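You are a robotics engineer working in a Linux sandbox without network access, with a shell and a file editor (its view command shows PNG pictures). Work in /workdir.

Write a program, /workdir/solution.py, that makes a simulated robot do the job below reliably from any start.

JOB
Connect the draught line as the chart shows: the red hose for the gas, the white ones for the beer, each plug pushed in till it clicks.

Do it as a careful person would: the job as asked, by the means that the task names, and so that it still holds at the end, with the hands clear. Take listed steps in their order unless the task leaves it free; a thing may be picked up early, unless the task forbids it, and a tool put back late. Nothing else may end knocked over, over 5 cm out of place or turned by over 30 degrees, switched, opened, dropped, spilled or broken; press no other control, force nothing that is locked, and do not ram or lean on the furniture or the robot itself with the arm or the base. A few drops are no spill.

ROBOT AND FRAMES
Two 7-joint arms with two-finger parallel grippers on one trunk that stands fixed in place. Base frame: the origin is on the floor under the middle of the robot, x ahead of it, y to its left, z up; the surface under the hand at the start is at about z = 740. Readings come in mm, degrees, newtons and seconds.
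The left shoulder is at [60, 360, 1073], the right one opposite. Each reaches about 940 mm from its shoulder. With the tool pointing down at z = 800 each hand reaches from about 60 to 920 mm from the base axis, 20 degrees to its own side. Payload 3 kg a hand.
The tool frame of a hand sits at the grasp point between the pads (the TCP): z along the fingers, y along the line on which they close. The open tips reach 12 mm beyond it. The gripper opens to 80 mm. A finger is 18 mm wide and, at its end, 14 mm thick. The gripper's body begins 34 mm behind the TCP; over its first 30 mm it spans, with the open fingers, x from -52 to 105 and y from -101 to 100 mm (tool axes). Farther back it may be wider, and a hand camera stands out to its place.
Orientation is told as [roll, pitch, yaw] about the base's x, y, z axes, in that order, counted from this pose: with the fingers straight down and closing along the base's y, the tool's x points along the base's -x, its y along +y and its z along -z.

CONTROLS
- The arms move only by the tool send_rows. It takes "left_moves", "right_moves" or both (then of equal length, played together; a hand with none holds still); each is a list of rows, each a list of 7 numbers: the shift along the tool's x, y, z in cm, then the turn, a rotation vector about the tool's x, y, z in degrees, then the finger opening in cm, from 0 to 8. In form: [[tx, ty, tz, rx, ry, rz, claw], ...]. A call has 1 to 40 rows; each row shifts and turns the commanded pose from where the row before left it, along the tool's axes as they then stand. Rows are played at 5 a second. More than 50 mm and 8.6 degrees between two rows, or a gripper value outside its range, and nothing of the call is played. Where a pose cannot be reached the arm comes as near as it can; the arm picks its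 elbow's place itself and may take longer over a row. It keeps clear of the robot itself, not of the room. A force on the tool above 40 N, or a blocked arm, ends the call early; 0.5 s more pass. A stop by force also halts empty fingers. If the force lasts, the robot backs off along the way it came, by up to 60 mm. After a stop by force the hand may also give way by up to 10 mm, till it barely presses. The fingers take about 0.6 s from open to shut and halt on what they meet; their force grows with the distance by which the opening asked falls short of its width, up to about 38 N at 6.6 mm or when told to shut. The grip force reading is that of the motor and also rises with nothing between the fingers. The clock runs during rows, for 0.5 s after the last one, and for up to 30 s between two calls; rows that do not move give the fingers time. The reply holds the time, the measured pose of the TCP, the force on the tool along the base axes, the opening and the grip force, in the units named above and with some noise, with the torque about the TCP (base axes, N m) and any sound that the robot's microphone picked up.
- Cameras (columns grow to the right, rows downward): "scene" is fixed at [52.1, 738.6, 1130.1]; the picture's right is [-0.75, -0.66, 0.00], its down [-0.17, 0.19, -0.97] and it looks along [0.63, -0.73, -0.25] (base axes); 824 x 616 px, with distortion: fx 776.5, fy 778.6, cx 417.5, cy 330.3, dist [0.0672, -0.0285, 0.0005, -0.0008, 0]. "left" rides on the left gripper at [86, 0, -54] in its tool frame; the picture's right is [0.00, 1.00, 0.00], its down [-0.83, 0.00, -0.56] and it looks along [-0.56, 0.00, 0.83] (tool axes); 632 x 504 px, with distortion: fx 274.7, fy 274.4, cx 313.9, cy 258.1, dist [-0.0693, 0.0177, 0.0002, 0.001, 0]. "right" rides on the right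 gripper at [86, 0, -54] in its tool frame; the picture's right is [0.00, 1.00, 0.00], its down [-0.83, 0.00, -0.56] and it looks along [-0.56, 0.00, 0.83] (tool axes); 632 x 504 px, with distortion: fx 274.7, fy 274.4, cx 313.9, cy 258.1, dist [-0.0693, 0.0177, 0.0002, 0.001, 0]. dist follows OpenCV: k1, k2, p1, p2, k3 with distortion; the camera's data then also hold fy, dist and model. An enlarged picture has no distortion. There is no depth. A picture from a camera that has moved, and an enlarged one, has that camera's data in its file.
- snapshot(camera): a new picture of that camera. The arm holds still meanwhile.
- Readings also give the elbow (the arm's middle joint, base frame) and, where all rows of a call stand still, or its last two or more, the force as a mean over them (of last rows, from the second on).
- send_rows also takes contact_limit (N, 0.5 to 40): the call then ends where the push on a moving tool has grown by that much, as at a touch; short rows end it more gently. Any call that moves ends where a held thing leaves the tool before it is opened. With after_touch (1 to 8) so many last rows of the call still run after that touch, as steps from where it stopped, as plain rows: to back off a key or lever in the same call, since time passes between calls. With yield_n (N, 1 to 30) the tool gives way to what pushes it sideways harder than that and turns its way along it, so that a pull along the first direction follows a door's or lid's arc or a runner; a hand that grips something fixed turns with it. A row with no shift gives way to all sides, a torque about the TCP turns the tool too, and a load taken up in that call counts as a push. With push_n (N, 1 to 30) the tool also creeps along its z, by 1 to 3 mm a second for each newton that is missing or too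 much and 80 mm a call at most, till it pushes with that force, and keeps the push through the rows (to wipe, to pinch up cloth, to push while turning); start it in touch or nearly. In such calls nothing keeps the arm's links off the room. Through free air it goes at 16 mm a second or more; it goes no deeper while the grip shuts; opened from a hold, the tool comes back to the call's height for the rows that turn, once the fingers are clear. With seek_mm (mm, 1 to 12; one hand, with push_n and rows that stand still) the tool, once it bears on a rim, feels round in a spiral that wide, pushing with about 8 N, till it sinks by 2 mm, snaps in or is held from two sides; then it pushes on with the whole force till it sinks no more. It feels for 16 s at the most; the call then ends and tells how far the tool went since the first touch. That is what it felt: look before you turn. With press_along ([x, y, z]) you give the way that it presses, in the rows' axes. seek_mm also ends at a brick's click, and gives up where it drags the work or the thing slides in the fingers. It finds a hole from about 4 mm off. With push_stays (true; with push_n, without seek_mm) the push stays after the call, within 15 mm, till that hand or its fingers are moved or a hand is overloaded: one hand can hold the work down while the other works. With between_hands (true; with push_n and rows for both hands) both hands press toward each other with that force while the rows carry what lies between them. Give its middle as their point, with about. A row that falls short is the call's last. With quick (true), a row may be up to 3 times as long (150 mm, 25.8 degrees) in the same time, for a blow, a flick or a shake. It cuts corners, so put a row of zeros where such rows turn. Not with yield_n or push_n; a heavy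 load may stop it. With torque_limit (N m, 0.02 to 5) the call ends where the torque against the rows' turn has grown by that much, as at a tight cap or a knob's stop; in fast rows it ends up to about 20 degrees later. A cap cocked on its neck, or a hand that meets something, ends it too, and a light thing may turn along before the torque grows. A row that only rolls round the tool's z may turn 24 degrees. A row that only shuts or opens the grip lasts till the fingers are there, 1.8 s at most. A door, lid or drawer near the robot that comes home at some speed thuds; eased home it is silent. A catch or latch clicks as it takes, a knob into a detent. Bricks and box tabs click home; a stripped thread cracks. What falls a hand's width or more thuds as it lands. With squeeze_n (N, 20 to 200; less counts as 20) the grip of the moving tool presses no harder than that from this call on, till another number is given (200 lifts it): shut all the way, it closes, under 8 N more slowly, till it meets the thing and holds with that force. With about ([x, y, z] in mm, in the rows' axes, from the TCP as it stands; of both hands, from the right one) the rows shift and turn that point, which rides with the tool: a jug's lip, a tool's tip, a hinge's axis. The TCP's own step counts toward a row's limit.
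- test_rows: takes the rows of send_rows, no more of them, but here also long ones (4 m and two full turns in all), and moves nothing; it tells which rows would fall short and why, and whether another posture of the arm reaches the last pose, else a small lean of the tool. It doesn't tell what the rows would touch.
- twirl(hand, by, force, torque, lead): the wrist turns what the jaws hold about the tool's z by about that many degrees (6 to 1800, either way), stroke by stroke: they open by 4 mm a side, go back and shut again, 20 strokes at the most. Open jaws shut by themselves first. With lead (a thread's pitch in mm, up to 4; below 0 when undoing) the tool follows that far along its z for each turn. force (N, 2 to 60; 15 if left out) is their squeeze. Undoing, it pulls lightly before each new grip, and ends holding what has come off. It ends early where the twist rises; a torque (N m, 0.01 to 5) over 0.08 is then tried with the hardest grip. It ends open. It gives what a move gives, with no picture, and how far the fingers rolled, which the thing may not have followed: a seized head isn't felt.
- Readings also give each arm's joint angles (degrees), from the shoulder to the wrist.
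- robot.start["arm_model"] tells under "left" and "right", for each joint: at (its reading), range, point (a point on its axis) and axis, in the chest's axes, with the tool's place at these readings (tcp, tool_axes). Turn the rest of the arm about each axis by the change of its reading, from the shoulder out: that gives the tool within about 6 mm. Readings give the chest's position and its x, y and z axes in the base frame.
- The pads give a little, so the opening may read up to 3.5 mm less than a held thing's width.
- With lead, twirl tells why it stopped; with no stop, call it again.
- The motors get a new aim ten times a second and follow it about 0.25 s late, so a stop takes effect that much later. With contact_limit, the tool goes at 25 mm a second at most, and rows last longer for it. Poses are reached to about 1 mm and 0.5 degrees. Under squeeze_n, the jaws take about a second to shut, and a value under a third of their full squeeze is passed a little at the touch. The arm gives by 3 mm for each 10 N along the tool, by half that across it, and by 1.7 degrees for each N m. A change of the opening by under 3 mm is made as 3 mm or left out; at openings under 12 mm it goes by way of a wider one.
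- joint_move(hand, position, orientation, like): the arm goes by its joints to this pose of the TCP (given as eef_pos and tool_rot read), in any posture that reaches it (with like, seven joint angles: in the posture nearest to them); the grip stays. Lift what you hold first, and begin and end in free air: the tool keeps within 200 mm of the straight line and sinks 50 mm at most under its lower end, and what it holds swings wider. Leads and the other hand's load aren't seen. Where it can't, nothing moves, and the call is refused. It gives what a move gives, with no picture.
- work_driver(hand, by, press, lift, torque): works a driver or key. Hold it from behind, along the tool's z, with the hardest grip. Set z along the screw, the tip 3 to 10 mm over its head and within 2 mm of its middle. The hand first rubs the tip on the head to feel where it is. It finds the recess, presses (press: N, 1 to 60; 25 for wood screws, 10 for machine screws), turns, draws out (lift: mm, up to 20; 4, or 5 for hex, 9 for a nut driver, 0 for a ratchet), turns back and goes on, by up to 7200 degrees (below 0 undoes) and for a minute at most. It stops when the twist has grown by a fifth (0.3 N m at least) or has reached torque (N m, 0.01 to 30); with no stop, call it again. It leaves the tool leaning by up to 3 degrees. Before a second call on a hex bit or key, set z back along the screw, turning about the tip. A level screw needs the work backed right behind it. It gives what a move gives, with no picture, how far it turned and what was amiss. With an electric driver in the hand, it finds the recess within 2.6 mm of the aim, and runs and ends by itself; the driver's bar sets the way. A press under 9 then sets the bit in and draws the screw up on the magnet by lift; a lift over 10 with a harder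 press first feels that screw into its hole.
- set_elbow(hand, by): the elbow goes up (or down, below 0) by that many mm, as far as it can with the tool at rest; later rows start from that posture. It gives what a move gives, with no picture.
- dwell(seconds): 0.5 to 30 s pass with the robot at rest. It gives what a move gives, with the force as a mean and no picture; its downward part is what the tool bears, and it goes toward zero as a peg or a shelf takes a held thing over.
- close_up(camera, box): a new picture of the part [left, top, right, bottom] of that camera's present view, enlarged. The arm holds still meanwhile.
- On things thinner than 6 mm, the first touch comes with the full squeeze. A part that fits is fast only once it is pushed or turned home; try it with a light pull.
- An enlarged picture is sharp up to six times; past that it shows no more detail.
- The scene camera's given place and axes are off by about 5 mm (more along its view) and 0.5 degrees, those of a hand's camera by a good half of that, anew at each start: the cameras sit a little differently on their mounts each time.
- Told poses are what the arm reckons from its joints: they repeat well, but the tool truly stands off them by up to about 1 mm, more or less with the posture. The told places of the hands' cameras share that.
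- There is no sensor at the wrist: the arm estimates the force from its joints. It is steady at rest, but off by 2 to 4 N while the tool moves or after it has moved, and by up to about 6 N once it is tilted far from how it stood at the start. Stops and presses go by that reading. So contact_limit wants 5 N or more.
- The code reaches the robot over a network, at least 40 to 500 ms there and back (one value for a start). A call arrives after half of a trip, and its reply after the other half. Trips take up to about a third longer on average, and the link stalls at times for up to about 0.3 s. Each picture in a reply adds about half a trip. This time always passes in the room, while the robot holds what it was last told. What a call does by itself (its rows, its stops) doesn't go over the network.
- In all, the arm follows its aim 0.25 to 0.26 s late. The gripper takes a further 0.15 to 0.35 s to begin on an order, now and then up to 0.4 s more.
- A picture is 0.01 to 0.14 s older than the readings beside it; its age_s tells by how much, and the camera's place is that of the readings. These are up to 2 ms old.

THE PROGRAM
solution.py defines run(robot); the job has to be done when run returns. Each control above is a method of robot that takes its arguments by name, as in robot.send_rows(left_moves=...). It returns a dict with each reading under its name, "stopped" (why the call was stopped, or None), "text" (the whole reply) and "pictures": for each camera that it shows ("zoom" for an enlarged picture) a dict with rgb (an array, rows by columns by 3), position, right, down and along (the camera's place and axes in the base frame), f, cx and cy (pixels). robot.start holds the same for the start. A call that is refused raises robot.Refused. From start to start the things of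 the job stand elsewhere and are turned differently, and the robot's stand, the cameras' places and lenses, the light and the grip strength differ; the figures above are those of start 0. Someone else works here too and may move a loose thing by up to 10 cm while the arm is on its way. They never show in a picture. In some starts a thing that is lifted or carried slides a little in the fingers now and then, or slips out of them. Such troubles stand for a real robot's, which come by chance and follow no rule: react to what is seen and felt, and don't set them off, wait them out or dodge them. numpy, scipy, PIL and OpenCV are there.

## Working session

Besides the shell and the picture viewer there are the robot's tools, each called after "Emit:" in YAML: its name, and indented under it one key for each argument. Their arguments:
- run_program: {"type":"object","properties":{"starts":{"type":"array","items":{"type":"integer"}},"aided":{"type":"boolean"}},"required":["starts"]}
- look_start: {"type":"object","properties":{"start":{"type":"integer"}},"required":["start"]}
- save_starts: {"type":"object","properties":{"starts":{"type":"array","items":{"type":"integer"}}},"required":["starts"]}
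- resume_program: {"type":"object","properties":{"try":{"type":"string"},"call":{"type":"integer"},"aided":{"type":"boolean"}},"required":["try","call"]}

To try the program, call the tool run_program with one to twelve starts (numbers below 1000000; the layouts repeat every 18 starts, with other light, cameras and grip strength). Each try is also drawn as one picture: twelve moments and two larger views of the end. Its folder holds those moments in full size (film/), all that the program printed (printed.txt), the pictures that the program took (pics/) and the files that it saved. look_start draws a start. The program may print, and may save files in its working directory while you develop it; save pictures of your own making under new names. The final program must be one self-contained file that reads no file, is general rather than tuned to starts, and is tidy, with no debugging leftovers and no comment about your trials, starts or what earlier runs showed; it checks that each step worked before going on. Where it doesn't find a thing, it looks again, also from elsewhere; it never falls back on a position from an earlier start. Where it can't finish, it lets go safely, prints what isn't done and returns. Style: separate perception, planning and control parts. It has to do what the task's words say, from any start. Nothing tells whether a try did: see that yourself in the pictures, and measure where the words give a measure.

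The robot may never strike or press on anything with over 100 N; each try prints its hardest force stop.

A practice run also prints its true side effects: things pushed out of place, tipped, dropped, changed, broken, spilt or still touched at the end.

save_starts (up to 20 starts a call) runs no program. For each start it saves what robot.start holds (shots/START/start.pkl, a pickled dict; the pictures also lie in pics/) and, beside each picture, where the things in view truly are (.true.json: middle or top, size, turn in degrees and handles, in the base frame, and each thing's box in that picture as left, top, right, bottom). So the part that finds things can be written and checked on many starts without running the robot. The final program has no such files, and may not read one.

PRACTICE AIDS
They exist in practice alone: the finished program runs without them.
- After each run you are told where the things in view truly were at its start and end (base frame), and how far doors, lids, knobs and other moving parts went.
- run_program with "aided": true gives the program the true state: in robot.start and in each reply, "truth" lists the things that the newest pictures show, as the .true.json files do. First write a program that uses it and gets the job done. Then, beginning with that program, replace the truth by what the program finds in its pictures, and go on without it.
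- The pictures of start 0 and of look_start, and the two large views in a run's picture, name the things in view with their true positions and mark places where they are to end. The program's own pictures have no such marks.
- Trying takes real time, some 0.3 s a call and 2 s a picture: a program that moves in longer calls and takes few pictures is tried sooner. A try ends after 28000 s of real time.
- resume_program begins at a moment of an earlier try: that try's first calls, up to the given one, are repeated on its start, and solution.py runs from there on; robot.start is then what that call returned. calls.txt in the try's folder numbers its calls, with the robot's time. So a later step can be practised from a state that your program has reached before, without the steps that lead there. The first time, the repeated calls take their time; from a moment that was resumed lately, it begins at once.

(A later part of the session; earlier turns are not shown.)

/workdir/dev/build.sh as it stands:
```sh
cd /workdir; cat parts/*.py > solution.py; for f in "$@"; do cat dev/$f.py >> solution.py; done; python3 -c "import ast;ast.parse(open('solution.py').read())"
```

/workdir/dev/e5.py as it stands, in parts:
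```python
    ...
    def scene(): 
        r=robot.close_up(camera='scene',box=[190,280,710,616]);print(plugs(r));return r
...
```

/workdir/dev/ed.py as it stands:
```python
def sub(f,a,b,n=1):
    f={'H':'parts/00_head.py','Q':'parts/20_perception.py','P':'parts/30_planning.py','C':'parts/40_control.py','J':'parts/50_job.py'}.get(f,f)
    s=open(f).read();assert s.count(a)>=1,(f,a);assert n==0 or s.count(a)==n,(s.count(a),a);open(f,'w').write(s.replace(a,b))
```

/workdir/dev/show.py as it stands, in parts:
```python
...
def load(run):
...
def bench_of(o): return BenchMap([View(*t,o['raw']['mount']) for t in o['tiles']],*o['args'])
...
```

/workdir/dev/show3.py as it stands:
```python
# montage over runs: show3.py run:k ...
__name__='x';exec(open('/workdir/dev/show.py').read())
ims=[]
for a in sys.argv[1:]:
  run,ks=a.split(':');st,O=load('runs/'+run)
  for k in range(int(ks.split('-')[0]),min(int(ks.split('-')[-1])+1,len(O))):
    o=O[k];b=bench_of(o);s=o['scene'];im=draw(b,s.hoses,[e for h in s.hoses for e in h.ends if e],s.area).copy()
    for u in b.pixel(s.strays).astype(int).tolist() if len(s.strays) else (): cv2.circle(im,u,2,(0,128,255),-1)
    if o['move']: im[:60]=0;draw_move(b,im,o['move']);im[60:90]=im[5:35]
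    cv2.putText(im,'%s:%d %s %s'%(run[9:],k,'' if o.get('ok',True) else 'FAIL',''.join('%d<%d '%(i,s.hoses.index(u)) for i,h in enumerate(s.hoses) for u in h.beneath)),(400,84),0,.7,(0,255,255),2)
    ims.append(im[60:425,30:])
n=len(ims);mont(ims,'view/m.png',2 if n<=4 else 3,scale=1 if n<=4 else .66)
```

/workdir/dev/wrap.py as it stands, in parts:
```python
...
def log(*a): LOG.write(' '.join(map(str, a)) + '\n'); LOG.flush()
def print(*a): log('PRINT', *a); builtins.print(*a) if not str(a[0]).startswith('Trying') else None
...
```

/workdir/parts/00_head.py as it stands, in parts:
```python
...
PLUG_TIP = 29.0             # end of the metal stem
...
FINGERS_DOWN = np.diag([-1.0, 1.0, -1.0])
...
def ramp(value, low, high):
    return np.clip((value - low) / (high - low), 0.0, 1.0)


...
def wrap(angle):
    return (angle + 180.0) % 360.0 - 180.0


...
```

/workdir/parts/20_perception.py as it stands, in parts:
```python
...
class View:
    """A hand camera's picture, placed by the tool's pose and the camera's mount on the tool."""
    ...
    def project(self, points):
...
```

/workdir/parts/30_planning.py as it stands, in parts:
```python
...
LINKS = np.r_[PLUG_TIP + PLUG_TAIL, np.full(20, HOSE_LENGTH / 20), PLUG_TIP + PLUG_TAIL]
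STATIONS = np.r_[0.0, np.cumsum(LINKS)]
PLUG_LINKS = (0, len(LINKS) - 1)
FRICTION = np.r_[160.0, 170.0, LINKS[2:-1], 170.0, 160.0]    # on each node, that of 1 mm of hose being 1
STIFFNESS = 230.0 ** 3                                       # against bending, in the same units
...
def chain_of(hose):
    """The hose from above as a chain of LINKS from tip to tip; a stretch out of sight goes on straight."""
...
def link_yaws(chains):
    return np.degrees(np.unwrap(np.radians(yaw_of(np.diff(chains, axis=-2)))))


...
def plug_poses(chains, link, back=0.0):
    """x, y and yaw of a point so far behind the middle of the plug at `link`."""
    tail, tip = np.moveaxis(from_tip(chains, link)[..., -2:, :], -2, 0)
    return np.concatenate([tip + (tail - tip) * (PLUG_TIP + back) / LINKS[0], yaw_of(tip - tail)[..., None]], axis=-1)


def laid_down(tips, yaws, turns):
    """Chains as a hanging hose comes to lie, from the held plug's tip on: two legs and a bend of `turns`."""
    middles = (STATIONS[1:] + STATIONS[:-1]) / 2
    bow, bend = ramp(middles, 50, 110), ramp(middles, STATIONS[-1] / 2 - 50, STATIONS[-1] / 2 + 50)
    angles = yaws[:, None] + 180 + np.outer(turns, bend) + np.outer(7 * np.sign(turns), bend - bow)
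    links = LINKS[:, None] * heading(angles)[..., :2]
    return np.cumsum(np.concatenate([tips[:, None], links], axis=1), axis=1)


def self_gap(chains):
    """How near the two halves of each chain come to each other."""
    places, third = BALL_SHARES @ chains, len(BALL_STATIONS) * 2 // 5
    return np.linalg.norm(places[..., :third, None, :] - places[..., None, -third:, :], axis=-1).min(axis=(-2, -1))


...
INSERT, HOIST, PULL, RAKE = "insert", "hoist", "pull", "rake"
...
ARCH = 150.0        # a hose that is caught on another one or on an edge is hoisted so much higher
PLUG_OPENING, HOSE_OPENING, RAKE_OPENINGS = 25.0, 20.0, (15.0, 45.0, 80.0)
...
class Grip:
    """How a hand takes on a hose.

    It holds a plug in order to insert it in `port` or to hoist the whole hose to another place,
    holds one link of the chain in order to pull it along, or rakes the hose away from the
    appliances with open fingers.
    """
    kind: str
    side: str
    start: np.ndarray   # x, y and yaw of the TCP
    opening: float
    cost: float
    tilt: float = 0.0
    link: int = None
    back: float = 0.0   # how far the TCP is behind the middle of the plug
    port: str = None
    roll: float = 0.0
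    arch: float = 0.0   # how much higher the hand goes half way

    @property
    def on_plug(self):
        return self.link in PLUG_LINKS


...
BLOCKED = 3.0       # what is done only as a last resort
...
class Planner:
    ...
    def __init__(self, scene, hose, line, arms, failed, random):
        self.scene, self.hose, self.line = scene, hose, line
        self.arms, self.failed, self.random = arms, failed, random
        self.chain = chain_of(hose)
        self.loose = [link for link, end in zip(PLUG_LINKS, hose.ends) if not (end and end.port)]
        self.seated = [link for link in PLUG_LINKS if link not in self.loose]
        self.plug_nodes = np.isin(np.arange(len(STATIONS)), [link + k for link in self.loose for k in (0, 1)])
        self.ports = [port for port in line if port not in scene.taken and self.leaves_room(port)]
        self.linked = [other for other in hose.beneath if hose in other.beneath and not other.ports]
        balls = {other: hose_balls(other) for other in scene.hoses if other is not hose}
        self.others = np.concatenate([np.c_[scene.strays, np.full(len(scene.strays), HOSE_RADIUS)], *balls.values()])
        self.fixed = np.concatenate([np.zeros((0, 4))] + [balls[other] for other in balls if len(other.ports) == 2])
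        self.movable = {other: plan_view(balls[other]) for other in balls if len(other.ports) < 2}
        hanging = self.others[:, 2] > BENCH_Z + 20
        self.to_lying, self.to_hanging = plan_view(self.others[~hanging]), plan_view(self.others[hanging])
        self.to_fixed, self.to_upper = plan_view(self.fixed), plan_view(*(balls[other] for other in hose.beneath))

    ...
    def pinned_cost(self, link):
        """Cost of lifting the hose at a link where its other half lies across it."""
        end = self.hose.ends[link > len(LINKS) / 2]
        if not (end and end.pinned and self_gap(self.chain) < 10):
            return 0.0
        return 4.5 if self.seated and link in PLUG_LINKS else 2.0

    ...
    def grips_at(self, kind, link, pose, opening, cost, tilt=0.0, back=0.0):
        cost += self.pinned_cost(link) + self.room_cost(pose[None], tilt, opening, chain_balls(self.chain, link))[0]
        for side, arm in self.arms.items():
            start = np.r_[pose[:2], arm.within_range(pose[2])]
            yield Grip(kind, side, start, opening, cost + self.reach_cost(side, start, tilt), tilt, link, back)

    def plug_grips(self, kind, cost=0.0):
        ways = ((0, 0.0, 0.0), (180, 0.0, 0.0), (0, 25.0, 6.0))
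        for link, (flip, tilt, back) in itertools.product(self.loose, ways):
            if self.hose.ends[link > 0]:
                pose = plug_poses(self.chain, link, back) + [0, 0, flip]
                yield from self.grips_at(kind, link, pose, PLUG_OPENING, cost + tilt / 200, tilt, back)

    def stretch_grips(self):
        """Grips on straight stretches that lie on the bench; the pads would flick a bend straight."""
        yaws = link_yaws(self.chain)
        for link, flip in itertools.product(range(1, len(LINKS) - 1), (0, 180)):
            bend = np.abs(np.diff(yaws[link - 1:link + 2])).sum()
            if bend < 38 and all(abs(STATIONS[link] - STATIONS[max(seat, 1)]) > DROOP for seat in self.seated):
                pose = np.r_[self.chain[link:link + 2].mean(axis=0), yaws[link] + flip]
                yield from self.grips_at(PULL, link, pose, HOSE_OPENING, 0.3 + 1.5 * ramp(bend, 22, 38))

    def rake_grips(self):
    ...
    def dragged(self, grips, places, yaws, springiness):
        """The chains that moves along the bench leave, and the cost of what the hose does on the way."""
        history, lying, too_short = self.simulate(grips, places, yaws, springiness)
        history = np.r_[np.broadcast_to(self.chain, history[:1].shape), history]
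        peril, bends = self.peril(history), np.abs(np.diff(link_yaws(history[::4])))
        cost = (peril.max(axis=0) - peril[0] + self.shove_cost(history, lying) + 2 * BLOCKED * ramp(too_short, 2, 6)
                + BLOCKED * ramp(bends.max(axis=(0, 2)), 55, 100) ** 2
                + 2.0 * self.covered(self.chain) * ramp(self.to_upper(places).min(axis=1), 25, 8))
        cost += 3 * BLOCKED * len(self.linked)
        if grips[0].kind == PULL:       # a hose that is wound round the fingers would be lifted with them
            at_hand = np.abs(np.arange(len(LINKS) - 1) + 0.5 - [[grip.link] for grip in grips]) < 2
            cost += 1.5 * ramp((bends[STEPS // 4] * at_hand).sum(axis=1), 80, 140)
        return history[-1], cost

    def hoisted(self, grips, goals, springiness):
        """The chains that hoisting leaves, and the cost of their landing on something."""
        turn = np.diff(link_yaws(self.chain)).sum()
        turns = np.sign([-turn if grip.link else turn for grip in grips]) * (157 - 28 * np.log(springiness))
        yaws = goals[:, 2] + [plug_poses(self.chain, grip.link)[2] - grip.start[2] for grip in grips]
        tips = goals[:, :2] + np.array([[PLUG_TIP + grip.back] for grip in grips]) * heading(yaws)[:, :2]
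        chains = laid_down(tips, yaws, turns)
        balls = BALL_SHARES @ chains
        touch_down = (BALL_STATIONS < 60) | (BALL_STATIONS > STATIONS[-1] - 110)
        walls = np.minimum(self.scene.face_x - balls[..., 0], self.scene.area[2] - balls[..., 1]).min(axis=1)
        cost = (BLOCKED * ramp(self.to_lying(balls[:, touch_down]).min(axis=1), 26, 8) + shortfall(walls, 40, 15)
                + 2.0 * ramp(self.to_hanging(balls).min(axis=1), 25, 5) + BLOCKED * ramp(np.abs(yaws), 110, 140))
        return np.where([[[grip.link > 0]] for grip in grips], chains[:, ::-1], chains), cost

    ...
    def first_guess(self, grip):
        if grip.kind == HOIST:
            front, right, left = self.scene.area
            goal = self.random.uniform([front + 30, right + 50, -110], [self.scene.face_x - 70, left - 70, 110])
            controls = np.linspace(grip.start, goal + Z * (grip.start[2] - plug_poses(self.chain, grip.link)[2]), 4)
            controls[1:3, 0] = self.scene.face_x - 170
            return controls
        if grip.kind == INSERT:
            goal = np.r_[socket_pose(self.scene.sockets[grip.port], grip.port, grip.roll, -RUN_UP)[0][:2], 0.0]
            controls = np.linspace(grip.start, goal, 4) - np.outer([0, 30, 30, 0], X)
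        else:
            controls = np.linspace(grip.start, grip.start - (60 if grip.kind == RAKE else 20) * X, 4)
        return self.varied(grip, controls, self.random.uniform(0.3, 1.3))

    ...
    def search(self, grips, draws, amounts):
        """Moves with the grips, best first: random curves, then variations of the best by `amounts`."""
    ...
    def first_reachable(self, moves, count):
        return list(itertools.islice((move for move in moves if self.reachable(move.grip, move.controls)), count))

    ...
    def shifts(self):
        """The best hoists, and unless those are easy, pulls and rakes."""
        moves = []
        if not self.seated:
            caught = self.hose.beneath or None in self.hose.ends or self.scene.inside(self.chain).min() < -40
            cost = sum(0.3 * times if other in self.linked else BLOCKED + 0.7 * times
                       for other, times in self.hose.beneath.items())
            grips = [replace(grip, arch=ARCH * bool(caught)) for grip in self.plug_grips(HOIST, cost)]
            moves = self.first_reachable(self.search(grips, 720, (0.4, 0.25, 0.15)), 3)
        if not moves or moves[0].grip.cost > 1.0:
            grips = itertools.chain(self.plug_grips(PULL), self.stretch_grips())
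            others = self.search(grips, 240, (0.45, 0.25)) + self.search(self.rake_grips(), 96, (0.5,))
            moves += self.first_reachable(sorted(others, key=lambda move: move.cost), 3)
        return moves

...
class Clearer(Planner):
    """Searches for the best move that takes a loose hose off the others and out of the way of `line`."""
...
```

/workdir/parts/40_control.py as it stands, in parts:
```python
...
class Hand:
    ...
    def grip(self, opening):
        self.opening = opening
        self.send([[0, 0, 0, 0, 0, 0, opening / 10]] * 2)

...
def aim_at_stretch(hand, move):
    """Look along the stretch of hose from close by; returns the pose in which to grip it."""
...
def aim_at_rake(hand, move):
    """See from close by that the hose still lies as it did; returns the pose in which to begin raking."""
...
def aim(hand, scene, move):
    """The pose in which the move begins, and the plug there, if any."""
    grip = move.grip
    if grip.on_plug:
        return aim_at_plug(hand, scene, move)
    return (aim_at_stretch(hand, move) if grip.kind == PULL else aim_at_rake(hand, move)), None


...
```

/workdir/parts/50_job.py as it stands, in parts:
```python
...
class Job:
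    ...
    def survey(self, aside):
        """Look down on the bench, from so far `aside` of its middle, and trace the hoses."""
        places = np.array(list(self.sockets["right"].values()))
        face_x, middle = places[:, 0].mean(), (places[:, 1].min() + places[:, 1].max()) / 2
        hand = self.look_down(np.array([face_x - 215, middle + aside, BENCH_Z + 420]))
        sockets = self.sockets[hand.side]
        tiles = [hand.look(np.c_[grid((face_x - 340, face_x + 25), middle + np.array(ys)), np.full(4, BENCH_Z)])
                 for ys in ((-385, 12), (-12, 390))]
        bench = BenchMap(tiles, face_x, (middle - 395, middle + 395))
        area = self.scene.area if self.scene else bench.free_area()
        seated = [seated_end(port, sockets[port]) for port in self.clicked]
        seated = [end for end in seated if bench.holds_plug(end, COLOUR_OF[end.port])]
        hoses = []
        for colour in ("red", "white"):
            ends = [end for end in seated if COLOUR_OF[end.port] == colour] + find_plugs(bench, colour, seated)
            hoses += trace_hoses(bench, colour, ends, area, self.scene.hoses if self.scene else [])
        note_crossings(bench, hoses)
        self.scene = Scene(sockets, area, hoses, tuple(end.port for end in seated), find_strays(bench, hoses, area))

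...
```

View /workdir/view/m.png

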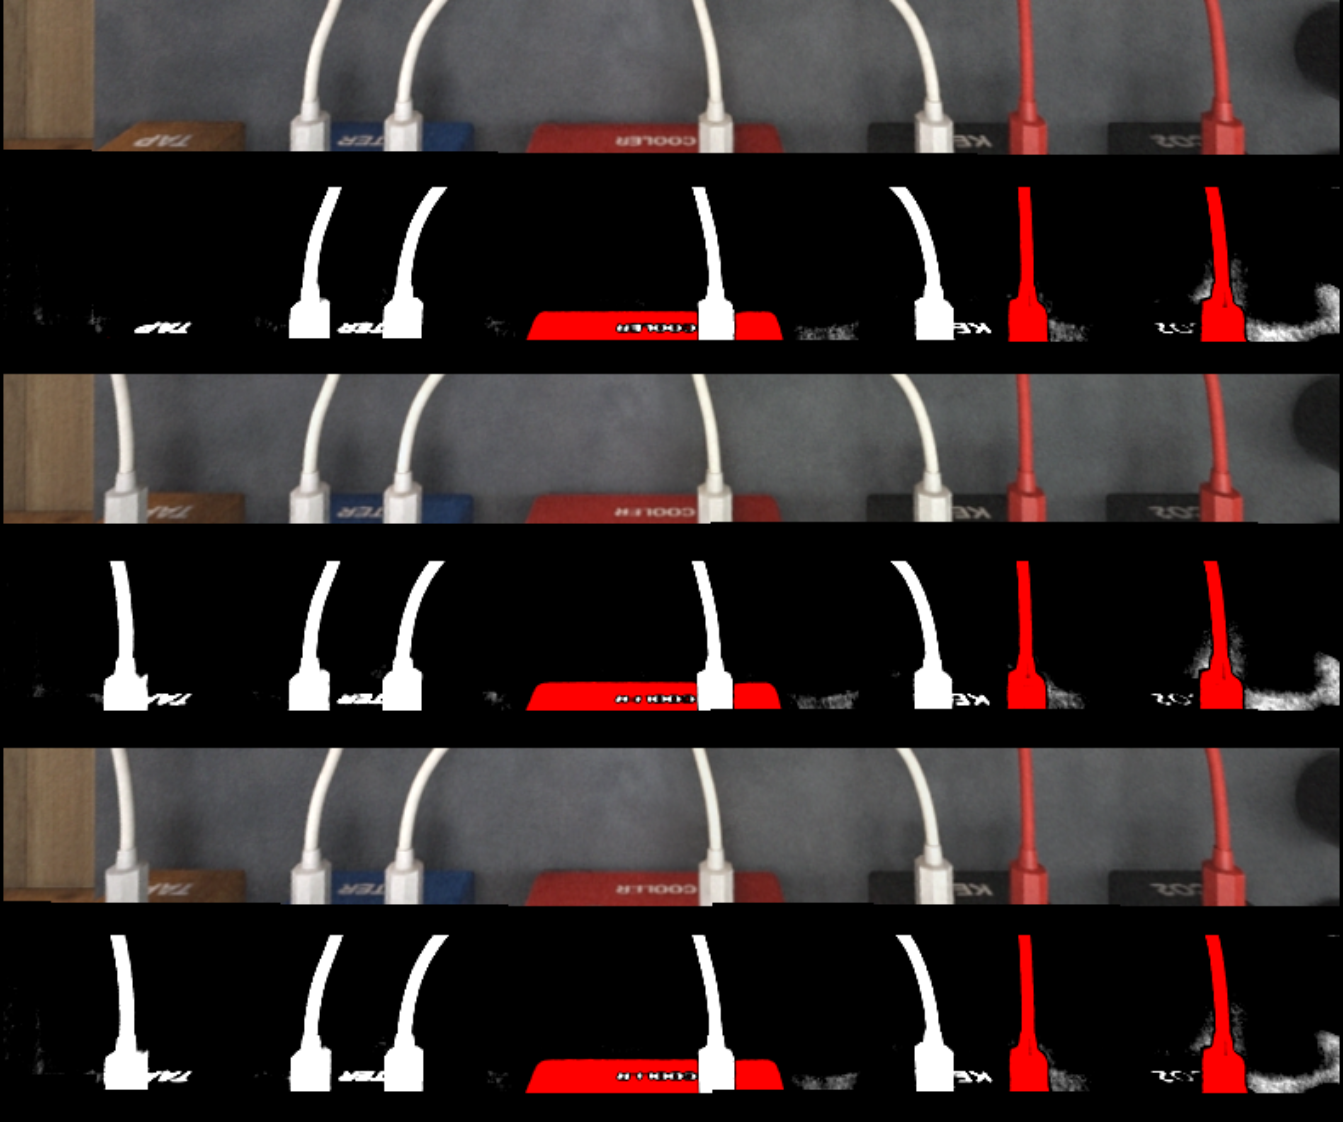

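```bash
cd /workdir; export OMP_NUM_THREADS=1; cat > /tmp/z.py <<'E'
__name__='x';exec(open('/workdir/dev/show.py').read())
import collections
for run in sorted(glob.glob('runs/029_*')):
    st,O=load(run);o=O[-1];b=bench_of(o);s=o['scene'];out=[]
    for side in ('left','right'):
        j=json.load(open(run+'/pics/000_%s.json'%side))
        ax0=Rotation.from_euler('xyz',st[side+'_tool_rot'],degrees=True).as_matrix()@FINGERS_DOWN
        t=o['tiles'][0];lens=dict(j,rgb=None,**{k:t[2]@ax0.T@np.array(j[k]) for k in('right','down','along')})
        v=View(lens,t[1],t[2],o['raw']['mount']);m=b.origin[1]+395
        out.append(v.project(np.array([[b.face_x+d,m+y,740] for d in (25,45,-340) for y in (0,390)])).astype(int).tolist())
    print(run[9:],out[0],j['cx'],j['cy'],j['f'])
E
python3 /tmp/z.py
```

```text
start73 [[313, 273], [527, 272], [313, 282], [523, 282], [313, 13], [627, 17]] 313.9 258.1 274.7
start74 [[313, 274], [526, 273], [313, 284], [522, 283], [313, 15], [625, 20]] 313.9 258.1 274.7
start75 [[313, 274], [527, 271], [313, 284], [524, 281], [311, 14], [624, 16]] 313.9 258.1 274.7
start76 [[313, 275], [526, 276], [313, 284], [523, 286], [316, 16], [626, 24]] 313.9 258.1 274.7
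start77 [[314, 276], [528, 275], [314, 285], [524, 285], [314, 18], [625, 23]] 313.9 258.1 274.7
start81 [[315, 273], [530, 271], [315, 282], [527, 281], [314, 12], [633, 12]] 313.9 258.1 274.7
start82 [[314, 273], [528, 271], [314, 283], [525, 280], [312, 13], [628, 13]] 313.9 258.1 274.7
start83 [[313, 275], [526, 275], [312, 284], [522, 285], [315, 16], [626, 23]] 313.9 258.1 274.7
start85 [[312, 275], [526, 275], [312, 285], [522, 284], [313, 16], [623, 22]] 313.9 258.1 274.7
start86 [[314, 273], [529, 272], [315, 283], [525, 281], [313, 14], [629, 15]] 313.9 258.1 274.7
start87 [[314, 273], [528, 273], [314, 283], [524, 282], [315, 13], [629, 18]] 313.9 258.1 274.7
start88 [[313, 273], [527, 272], [313, 282], [523, 282], [313, 13], [627, 18]] 313.9 258.1 274.7
```

```bash
cd /workdir; export OMP_NUM_THREADS=1; python3 - <<'E'
exec(open('/workdir/dev/ed.py').read())
sub('J',"face_x + 25)","face_x + 45)")
E
python3 dev/show3.py 029_start76:5-10 029_start83:3-6 029_start87:17-22 029_start85:11-15
```

```text
(no output)
```

View /workdir/view/m.png

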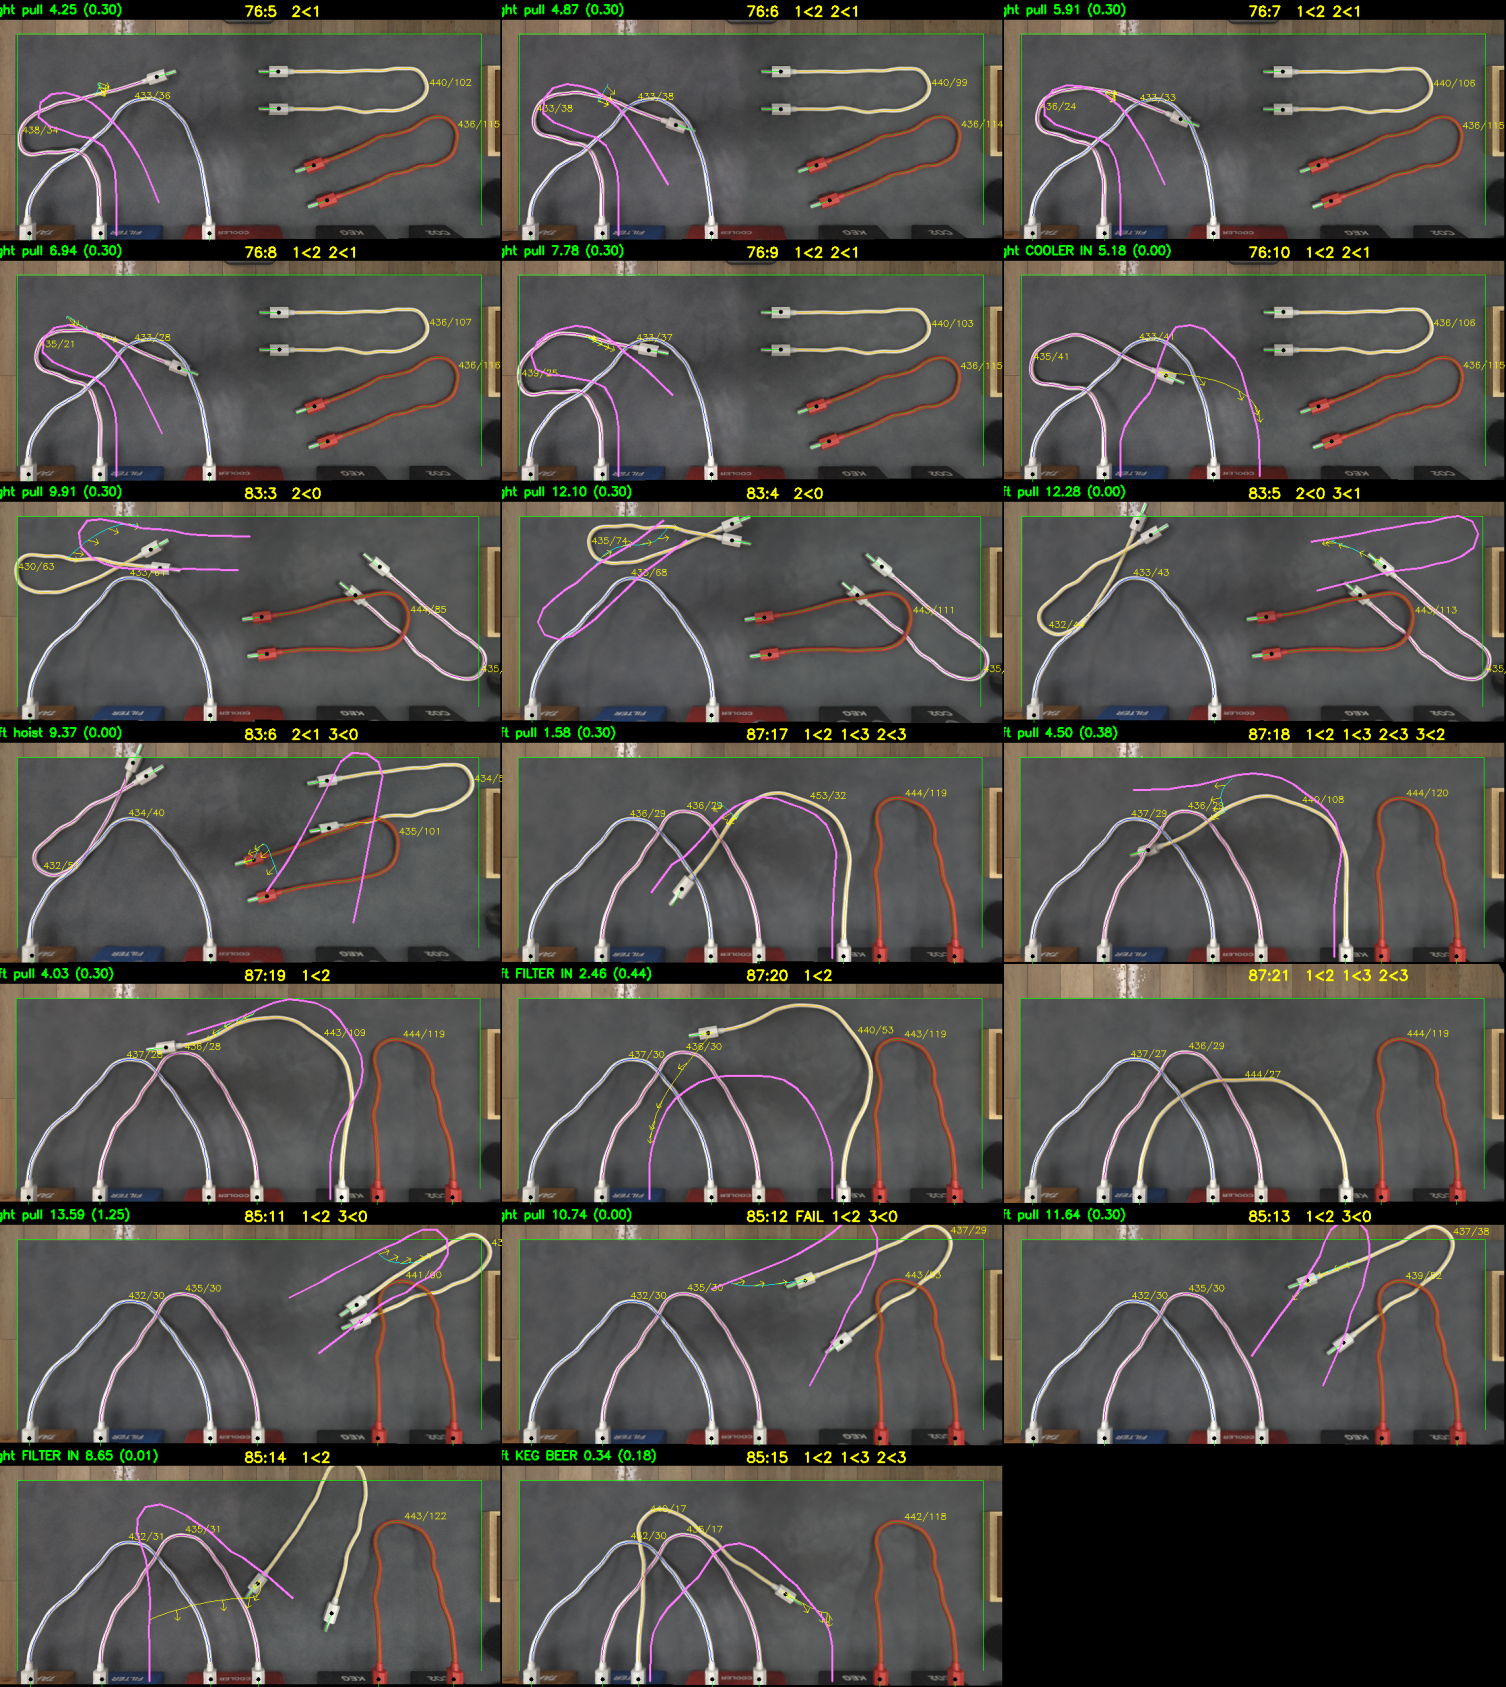

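```bash
cd /workdir; export OMP_NUM_THREADS=1; python3 - <<'E'
exec(open('/workdir/dev/ed.py').read())
sub('P','''    It holds a plug in order to insert it in `port` or to hoist the whole hose to another place,
    holds one link of the chain in order to pull it along, or rakes the hose away from the
    appliances with open fingers.
''','''    It holds a plug in order to insert it in `port`, holds the hose at or near a plug in order to
    hoist it to another place, holds any link of the chain in order to pull it along, or rakes
    the hose away from the appliances with open fingers.
''')
sub('P','''def laid_down(''','''def in_last_half(link):
    return link >= len(LINKS) / 2


def outward_yaw(chain, link):
    """The yaw of a link, taken toward the nearer plug."""
    return link_yaws(chain)[link] + 180.0 * (not in_last_half(link))


def laid_down(''')
sub('P','end = self.hose.ends[link > len(LINKS) / 2]\n        if not (end and end.pinned and self_gap(self.chain) < 10):',
 'end = self.hose.ends[in_last_half(link)]\n        if not (end and end.pinned and self.crossed):')
sub('P','''        balls = {other: hose_balls''','''        self.crossed = self_gap(self.chain) < 10
        balls = {other: hose_balls''')
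sub('P','''    def stretch_grips(self):
        """Grips on straight stretches that lie on the bench; the pads would flick a bend straight."""
        yaws = link_yaws(self.chain)
        for link, flip in itertools.product(range(1, len(LINKS) - 1), (0, 180)):
''','''    def stretch_grips(self, kind, links, cost=0.0):
        """Grips on straight stretches that lie on the bench; the pads would flick a bend straight."""
        yaws = link_yaws(self.chain)
        for link, flip in itertools.product(links, (0, 180)):
''')
sub('P','''                yield from self.grips_at(PULL, link, pose, HOSE_OPENING, 0.3 + 1.5 * ramp(bend, 22, 38))
''','''                from_tips = np.abs(STATIONS[link:link + 2].mean() - STATIONS[[0, -1]])
                yield from self.grips_at(kind, link, pose, HOSE_OPENING, cost + 0.3 + 1.5 * ramp(bend, 22, 38),
                                         back=from_tips.min() - PLUG_TIP)
''')
sub('P','''        cost += 3 * BLOCKED * len(self.linked)
''','''        cost += 3 * BLOCKED * len(self.linked) + BLOCKED * (self.crossed and not self.seated)
''')
sub('P','''        turns = np.sign([-turn if grip.link else turn for grip in grips]) * (157 - 28 * np.log(springiness))
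        yaws = goals[:, 2] + [plug_poses(self.chain, grip.link)[2] - grip.start[2] for grip in grips]
''','''        backward = np.array([in_last_half(grip.link) for grip in grips])
        turns = np.sign(np.where(backward, -turn, turn)) * (157 - 28 * np.log(springiness))
        yaws = wrap(goals[:, 2] + [outward_yaw(self.chain, grip.link) - grip.start[2] for grip in grips])
''')
sub('P','np.where([[[grip.link > 0]] for grip in grips], chains[:, ::-1], chains)','np.where(backward[:, None, None], chains[:, ::-1], chains)')
sub('P','goal + Z * (grip.start[2] - plug_poses(self.chain, grip.link)[2]), 4)','goal + Z * (grip.start[2] - wrap(outward_yaw(self.chain, grip.link))), 4)')
sub('P','''            grips = [replace(grip, arch=ARCH * bool(caught)) for grip in self.plug_grips(HOIST, cost)]
''','''            grips = itertools.chain(self.plug_grips(HOIST, cost), self.stretch_grips(HOIST, NECK_LINKS, cost + 0.6))
            grips = [replace(grip, arch=ARCH * bool(caught)) for grip in grips]
''')
sub('P','self.stretch_grips())','self.stretch_grips(PULL, HOSE_LINKS))')
sub('P','''PLUG_LINKS = (0, len(LINKS) - 1)
''','''PLUG_LINKS, HOSE_LINKS = (0, len(LINKS) - 1), range(1, len(LINKS) - 1)
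NECK_LINKS = (*HOSE_LINKS[:5], *HOSE_LINKS[-5:])
''')
sub('C','(aim_at_stretch(hand, move) if grip.kind == PULL else aim_at_rake(hand, move))','(aim_at_rake(hand, move) if grip.kind == RAKE else aim_at_stretch(hand, move))')
E
python3 dev/plan.py 029_start83:0 029_start83:3 029_start83:4 029_start82:4 029_start82:7 029_start82:13 029_start82:0 029_start76:0 029_start85:11
```

```text
029_start83:0 beneath [[], [0, 0], [], []] strays 0 ('hoist', 3, 0.0, 25.0, np.float64(8.1)) 3s
029_start83:3 beneath [[], [], [0, 0], []] strays 0 ('hoist', 0, 0.0, 25.0, np.float64(10.7)) 14s
029_start83:4 beneath [[], [], [0, 0], []] strays 0 ('hoist', 0, 0.0, 25.0, np.float64(11.1)) 13s
029_start82:4 beneath [[], [0, 0], [], []] strays 0 ('pull', 3, 0.0, 20.0, np.float64(15.0)) 27s
029_start82:7 beneath [[], [], [0, 0], []] strays 0 ('insert', 2, 25.0, 25.0, np.float64(12.1)) 18s
029_start82:13 beneath [[], [2], [], []] strays 0 ('hoist', 3, 0.0, 20.0, np.float64(17.2)) 3s
029_start82:0 beneath [[], [3, 3, 3], [], [1]] strays 0 ('hoist', 0, 0.0, 25.0, np.float64(10.6)) 2s
029_start76:0 beneath [[], [], [], []] strays 0 ('hoist', 0, 0.0, 20.0, np.float64(9.8)) 2s
029_start85:11 beneath [[], [2], [], [0, 0]] strays 0 ('pull', 3, 0.0, 20.0, np.float64(12.9)) 2s
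```

View /workdir/view/m.png

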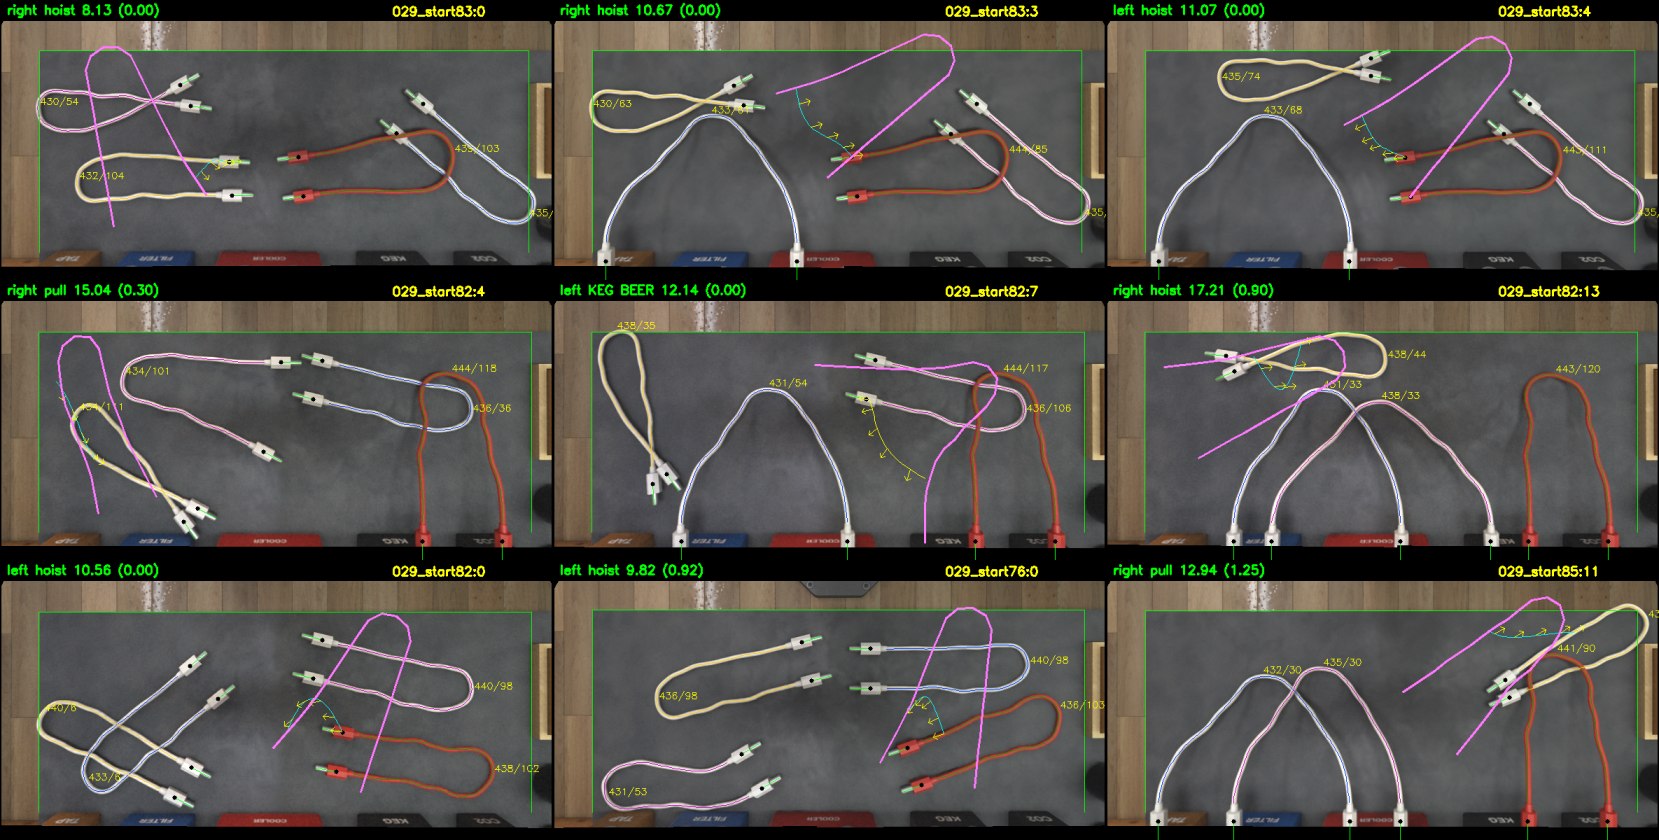

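```bash
cd /workdir; cat > dev/e14.py <<'E'

def choose_move(scene, arms, failed, spent, random):
    H = [h for h in scene.hoses if not h.beneath and None not in h.ends]
    H.sort(key=lambda h: -(self_gap(chain_of(h)) < 10) * 10 + np.random.rand())
    for h in H:
        P = Clearer(scene, h, ('COOLER OUT', 'TAP IN') if np.random.rand() < .5 else ('CO2 OUT', 'KEG GAS'), arms, failed, random)
        M = P.first_reachable(P.search(P.stretch_grips(HOIST, NECK_LINKS), 720, (0.4, 0.25, 0.15)), 1)
        if M and M[0].grip.cost < 3: return M[0]
MOST_MOVES = 4
E
sh dev/build.sh wrap e14
```

```text
(no output)
```

Emit:
run_program:
  starts: [900029,900047,900065,900004]
  aided: true

```text
start 900029: the program ran to its end; ended at 46 s after 33 calls; force stops 0; side effects: none; picture: runs/031_start900029/film.png
truly, at the start (base frame, mm): red hose middle [664.0, 126.0, 751.0]; hose plug middle [654.0, -8.0, 748.0], turned 14.0 degrees; hose plug middle [709.0, 0.0, 748.0], turned 21.0 degrees; white hose middle [680.0, 252.0, 744.0]; hose plug middle [575.0, 169.0, 748.0], turned -36.0 degrees; hose plug middle [617.0, 133.0, 748.0], turned -28.0 degrees; white hose middle [684.0, -228.0, 744.0]; hose plug middle [660.0, -99.0, 748.0], turned 3.0 degrees; hose plug middle [707.0, -94.0, 748.0], turned 6.0 degrees; white hose middle [583.0, -285.0, 745.0]; hose plug middle [549.0, -166.0, 751.0], turned -62.0 degrees; hose plug middle [581.0, -153.0, 748.0], turned 168.0 degrees; notched divider middle [615.0, 345.0, 780.0], turned 0.0 degrees; stubby bottle middle [751.0, 366.0, 824.0], turned -17.0 degrees; thumb nut middle [562.0, 430.0, 747.0], turned -90.0 degrees; stubby bottle middle [747.0, 443.0, 824.0], turned -40.0 degrees
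truly, at the end (base frame, mm): red hose middle [664.0, 126.0, 751.0]; hose plug middle [654.0, -8.0, 748.0], turned 14.0 degrees; hose plug middle [709.0, 0.0, 748.0], turned 21.0 degrees; white hose middle [680.0, 252.0, 744.0]; hose plug middle [575.0, 169.0, 748.0], turned -36.0 degrees; hose plug middle [617.0, 133.0, 748.0], turned -28.0 degrees; white hose middle [684.0, -228.0, 744.0]; hose plug middle [660.0, -99.0, 748.0], turned 3.0 degrees; hose plug middle [707.0, -94.0, 748.0], turned 6.0 degrees; white hose middle [583.0, -285.0, 745.0]; hose plug middle [549.0, -166.0, 751.0], turned -62.0 degrees; hose plug middle [581.0, -153.0, 748.0], turned 168.0 degrees; mini keg middle [940.0, 125.0, 805.0], turned 0.0 degrees
n connect
    move = choose_move(self.scene, arms, failed, spent, self.random)
  File "solution.py", line 2098, in choose_move
    H.sort(key=lambda h: -(self_gap(chain_of(h)) < 10) * 10 + np.random.rand())
    ~~~~~~^^^^^^^^^^^^^^^^^^^^^^^^^^^^^^^^^^^^^^^^^^^^^^^^^^^^^^^^^^^^^^^^^^^^^
  File "solution.py", line 2098, in <lambda>
    H.sort(key=lambda h: -(self_gap(chain_of(h)) < 10) * 10 + np.random.rand())
                         ^^^^^^^^^^^^^^^^^^^^^^^^^^^^^
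TypeError: The numpy boolean negative, the `-` operator, is not supported, use the `~` operator or the logical_not function instead.

 cpu 5

start 900047: the program ran to its end; ended at 44 s after 33 calls; force stops 0; side effects: none; picture: runs/031_start900047/film.png
truly, at the start (base frame, mm): red hose middle [664.0, 126.0, 751.0]; hose plug middle [654.0, -8.0, 748.0], turned 14.0 degrees; hose plug middle [709.0, 0.0, 748.0], turned 21.0 degrees; white hose middle [680.0, 252.0, 744.0]; hose plug middle [575.0, 169.0, 748.0], turned -36.0 degrees; hose plug middle [617.0, 133.0, 748.0], turned -28.0 degrees; white hose middle [684.0, -228.0, 744.0]; hose plug middle [660.0, -99.0, 748.0], turned 3.0 degrees; hose plug middle [707.0, -94.0, 748.0], turned 6.0 degrees; white hose middle [583.0, -285.0, 745.0]; hose plug middle [549.0, -166.0, 751.0], turned -62.0 degrees; hose plug middle [581.0, -153.0, 748.0], turned 168.0 degrees; notched divider middle [615.0, 345.0, 780.0], turned 0.0 degrees; stubby bottle middle [751.0, 366.0, 824.0], turned -17.0 degrees; thumb nut middle [562.0, 430.0, 747.0], turned -90.0 degrees; locking peg middle [617.0, 446.0, 749.0], turned -90.0 degrees
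truly, at the end (base frame, mm): red hose middle [664.0, 126.0, 751.0]; hose plug middle [654.0, -8.0, 748.0], turned 14.0 degrees; hose plug middle [709.0, 0.0, 748.0], turned 21.0 degrees; white hose middle [680.0, 252.0, 744.0]; hose plug middle [575.0, 169.0, 748.0], turned -36.0 degrees; hose plug middle [617.0, 133.0, 748.0], turned -28.0 degrees; white hose middle [684.0, -228.0, 744.0]; hose plug middle [660.0, -99.0, 748.0], turned 3.0 degrees; hose plug middle [707.0, -94.0, 748.0], turned 6.0 degrees; white hose middle [583.0, -285.0, 745.0]; hose plug middle [549.0, -166.0, 751.0], turned -62.0 degrees; hose plug middle [581.0, -153.0, 748.0], turned 168.0 degrees; mini keg middle [940.0, 125.0, 805.0], turned 0.0 degrees
n connect
    move = choose_move(self.scene, arms, failed, spent, self.random)
  File "solution.py", line 2098, in choose_move
    H.sort(key=lambda h: -(self_gap(chain_of(h)) < 10) * 10 + np.random.rand())
    ~~~~~~^^^^^^^^^^^^^^^^^^^^^^^^^^^^^^^^^^^^^^^^^^^^^^^^^^^^^^^^^^^^^^^^^^^^^
  File "solution.py", line 2098, in <lambda>
    H.sort(key=lambda h: -(self_gap(chain_of(h)) < 10) * 10 + np.random.rand())
                         ^^^^^^^^^^^^^^^^^^^^^^^^^^^^^
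TypeError: The numpy boolean negative, the `-` operator, is not supported, use the `~` operator or the logical_not function instead.

 cpu 5

start 900065: the program ran to its end; ended at 40 s after 33 calls; force stops 0; side effects: none; picture: runs/031_start900065/film.png
truly, at the start (base frame, mm): red hose middle [664.0, 126.0, 751.0]; hose plug middle [654.0, -8.0, 748.0], turned 14.0 degrees; hose plug middle [709.0, 0.0, 748.0], turned 21.0 degrees; white hose middle [680.0, 252.0, 744.0]; hose plug middle [575.0, 169.0, 748.0], turned -36.0 degrees; hose plug middle [617.0, 133.0, 748.0], turned -28.0 degrees; white hose middle [684.0, -228.0, 744.0]; hose plug middle [660.0, -99.0, 748.0], turned 3.0 degrees; hose plug middle [707.0, -94.0, 748.0], turned 6.0 degrees; white hose middle [583.0, -285.0, 745.0]; hose plug middle [549.0, -166.0, 751.0], turned -62.0 degrees; hose plug middle [581.0, -153.0, 748.0], turned 168.0 degrees; notched divider middle [615.0, 345.0, 780.0], turned 0.0 degrees; thumb nut middle [562.0, 430.0, 747.0], turned -90.0 degrees; locking peg middle [617.0, 446.0, 749.0], turned -90.0 degrees; stubby bottle middle [751.0, 366.0, 824.0], turned -17.0 degrees
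truly, at the end (base frame, mm): red hose middle [664.0, 126.0, 751.0]; hose plug middle [654.0, -8.0, 748.0], turned 14.0 degrees; hose plug middle [709.0, 0.0, 748.0], turned 21.0 degrees; white hose middle [680.0, 252.0, 744.0]; hose plug middle [575.0, 169.0, 748.0], turned -36.0 degrees; hose plug middle [617.0, 133.0, 748.0], turned -28.0 degrees; white hose middle [684.0, -228.0, 744.0]; hose plug middle [660.0, -99.0, 748.0], turned 3.0 degrees; hose plug middle [707.0, -94.0, 748.0], turned 6.0 degrees; white hose middle [583.0, -285.0, 745.0]; hose plug middle [549.0, -166.0, 751.0], turned -62.0 degrees; hose plug middle [581.0, -153.0, 748.0], turned 168.0 degrees; mini keg middle [940.0, 125.0, 805.0], turned 0.0 degrees
n connect
    move = choose_move(self.scene, arms, failed, spent, self.random)
  File "solution.py", line 2098, in choose_move
    H.sort(key=lambda h: -(self_gap(chain_of(h)) < 10) * 10 + np.random.rand())
    ~~~~~~^^^^^^^^^^^^^^^^^^^^^^^^^^^^^^^^^^^^^^^^^^^^^^^^^^^^^^^^^^^^^^^^^^^^^
  File "solution.py", line 2098, in <lambda>
    H.sort(key=lambda h: -(self_gap(chain_of(h)) < 10) * 10 + np.random.rand())
                         ^^^^^^^^^^^^^^^^^^^^^^^^^^^^^
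TypeError: The numpy boolean negative, the `-` operator, is not supported, use the `~` operator or the logical_not function instead.

 cpu 5

start 900004: the program ran to its end; ended at 43 s after 33 calls; force stops 0; side effects: none; picture: runs/031_start900004/film.png
truly, at the start (base frame, mm): red hose middle [580.0, 205.0, 744.0]; hose plug middle [598.0, 72.0, 748.0], turned 23.0 degrees; hose plug middle [651.0, 91.0, 748.0], turned 23.0 degrees; white hose middle [484.0, 150.0, 744.0]; hose plug middle [457.0, 18.0, 748.0], turned 4.0 degrees; hose plug middle [513.0, 18.0, 748.0], turned 4.0 degrees; white hose middle [655.0, -266.0, 744.0]; hose plug middle [603.0, -156.0, 748.0], turned 36.0 degrees; hose plug middle [652.0, -128.0, 748.0], turned 38.0 degrees; white hose middle [506.0, -193.0, 744.0]; hose plug middle [447.0, -72.0, 748.0], turned 18.0 degrees; hose plug middle [501.0, -59.0, 748.0], turned 18.0 degrees; notched divider middle [515.0, 345.0, 780.0], turned 0.0 degrees; stubby bottle middle [647.0, 357.0, 824.0], turned -15.0 degrees; thumb nut middle [462.0, 430.0, 747.0], turned -90.0 degrees; locking peg middle [517.0, 446.0, 749.0], turned -90.0 degrees
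truly, at the end (base frame, mm): red hose middle [580.0, 205.0, 744.0]; hose plug middle [598.0, 72.0, 748.0], turned 23.0 degrees; hose plug middle [651.0, 91.0, 748.0], turned 23.0 degrees; white hose middle [484.0, 150.0, 744.0]; hose plug middle [457.0, 18.0, 748.0], turned 4.0 degrees; hose plug middle [513.0, 18.0, 748.0], turned 4.0 degrees; white hose middle [655.0, -266.0, 744.0]; hose plug middle [603.0, -156.0, 748.0], turned 36.0 degrees; hose plug middle [652.0, -128.0, 748.0], turned 38.0 degrees; white hose middle [506.0, -193.0, 744.0]; hose plug middle [447.0, -72.0, 748.0], turned 18.0 degrees; hose plug middle [501.0, -59.0, 748.0], turned 18.0 degrees; mini keg middle [840.0, 125.0, 805.0], turned 0.0 degrees
n connect
    move = choose_move(self.scene, arms, failed, spent, self.random)
  File "solution.py", line 2098, in choose_move
    H.sort(key=lambda h: -(self_gap(chain_of(h)) < 10) * 10 + np.random.rand())
    ~~~~~~^^^^^^^^^^^^^^^^^^^^^^^^^^^^^^^^^^^^^^^^^^^^^^^^^^^^^^^^^^^^^^^^^^^^^
  File "solution.py", line 2098, in <lambda>
    H.sort(key=lambda h: -(self_gap(chain_of(h)) < 10) * 10 + np.random.rand())
                         ^^^^^^^^^^^^^^^^^^^^^^^^^^^^^
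TypeError: The numpy boolean negative, the `-` operator, is not supported, use the `~` operator or the logical_not function instead.

 cpu 5
```

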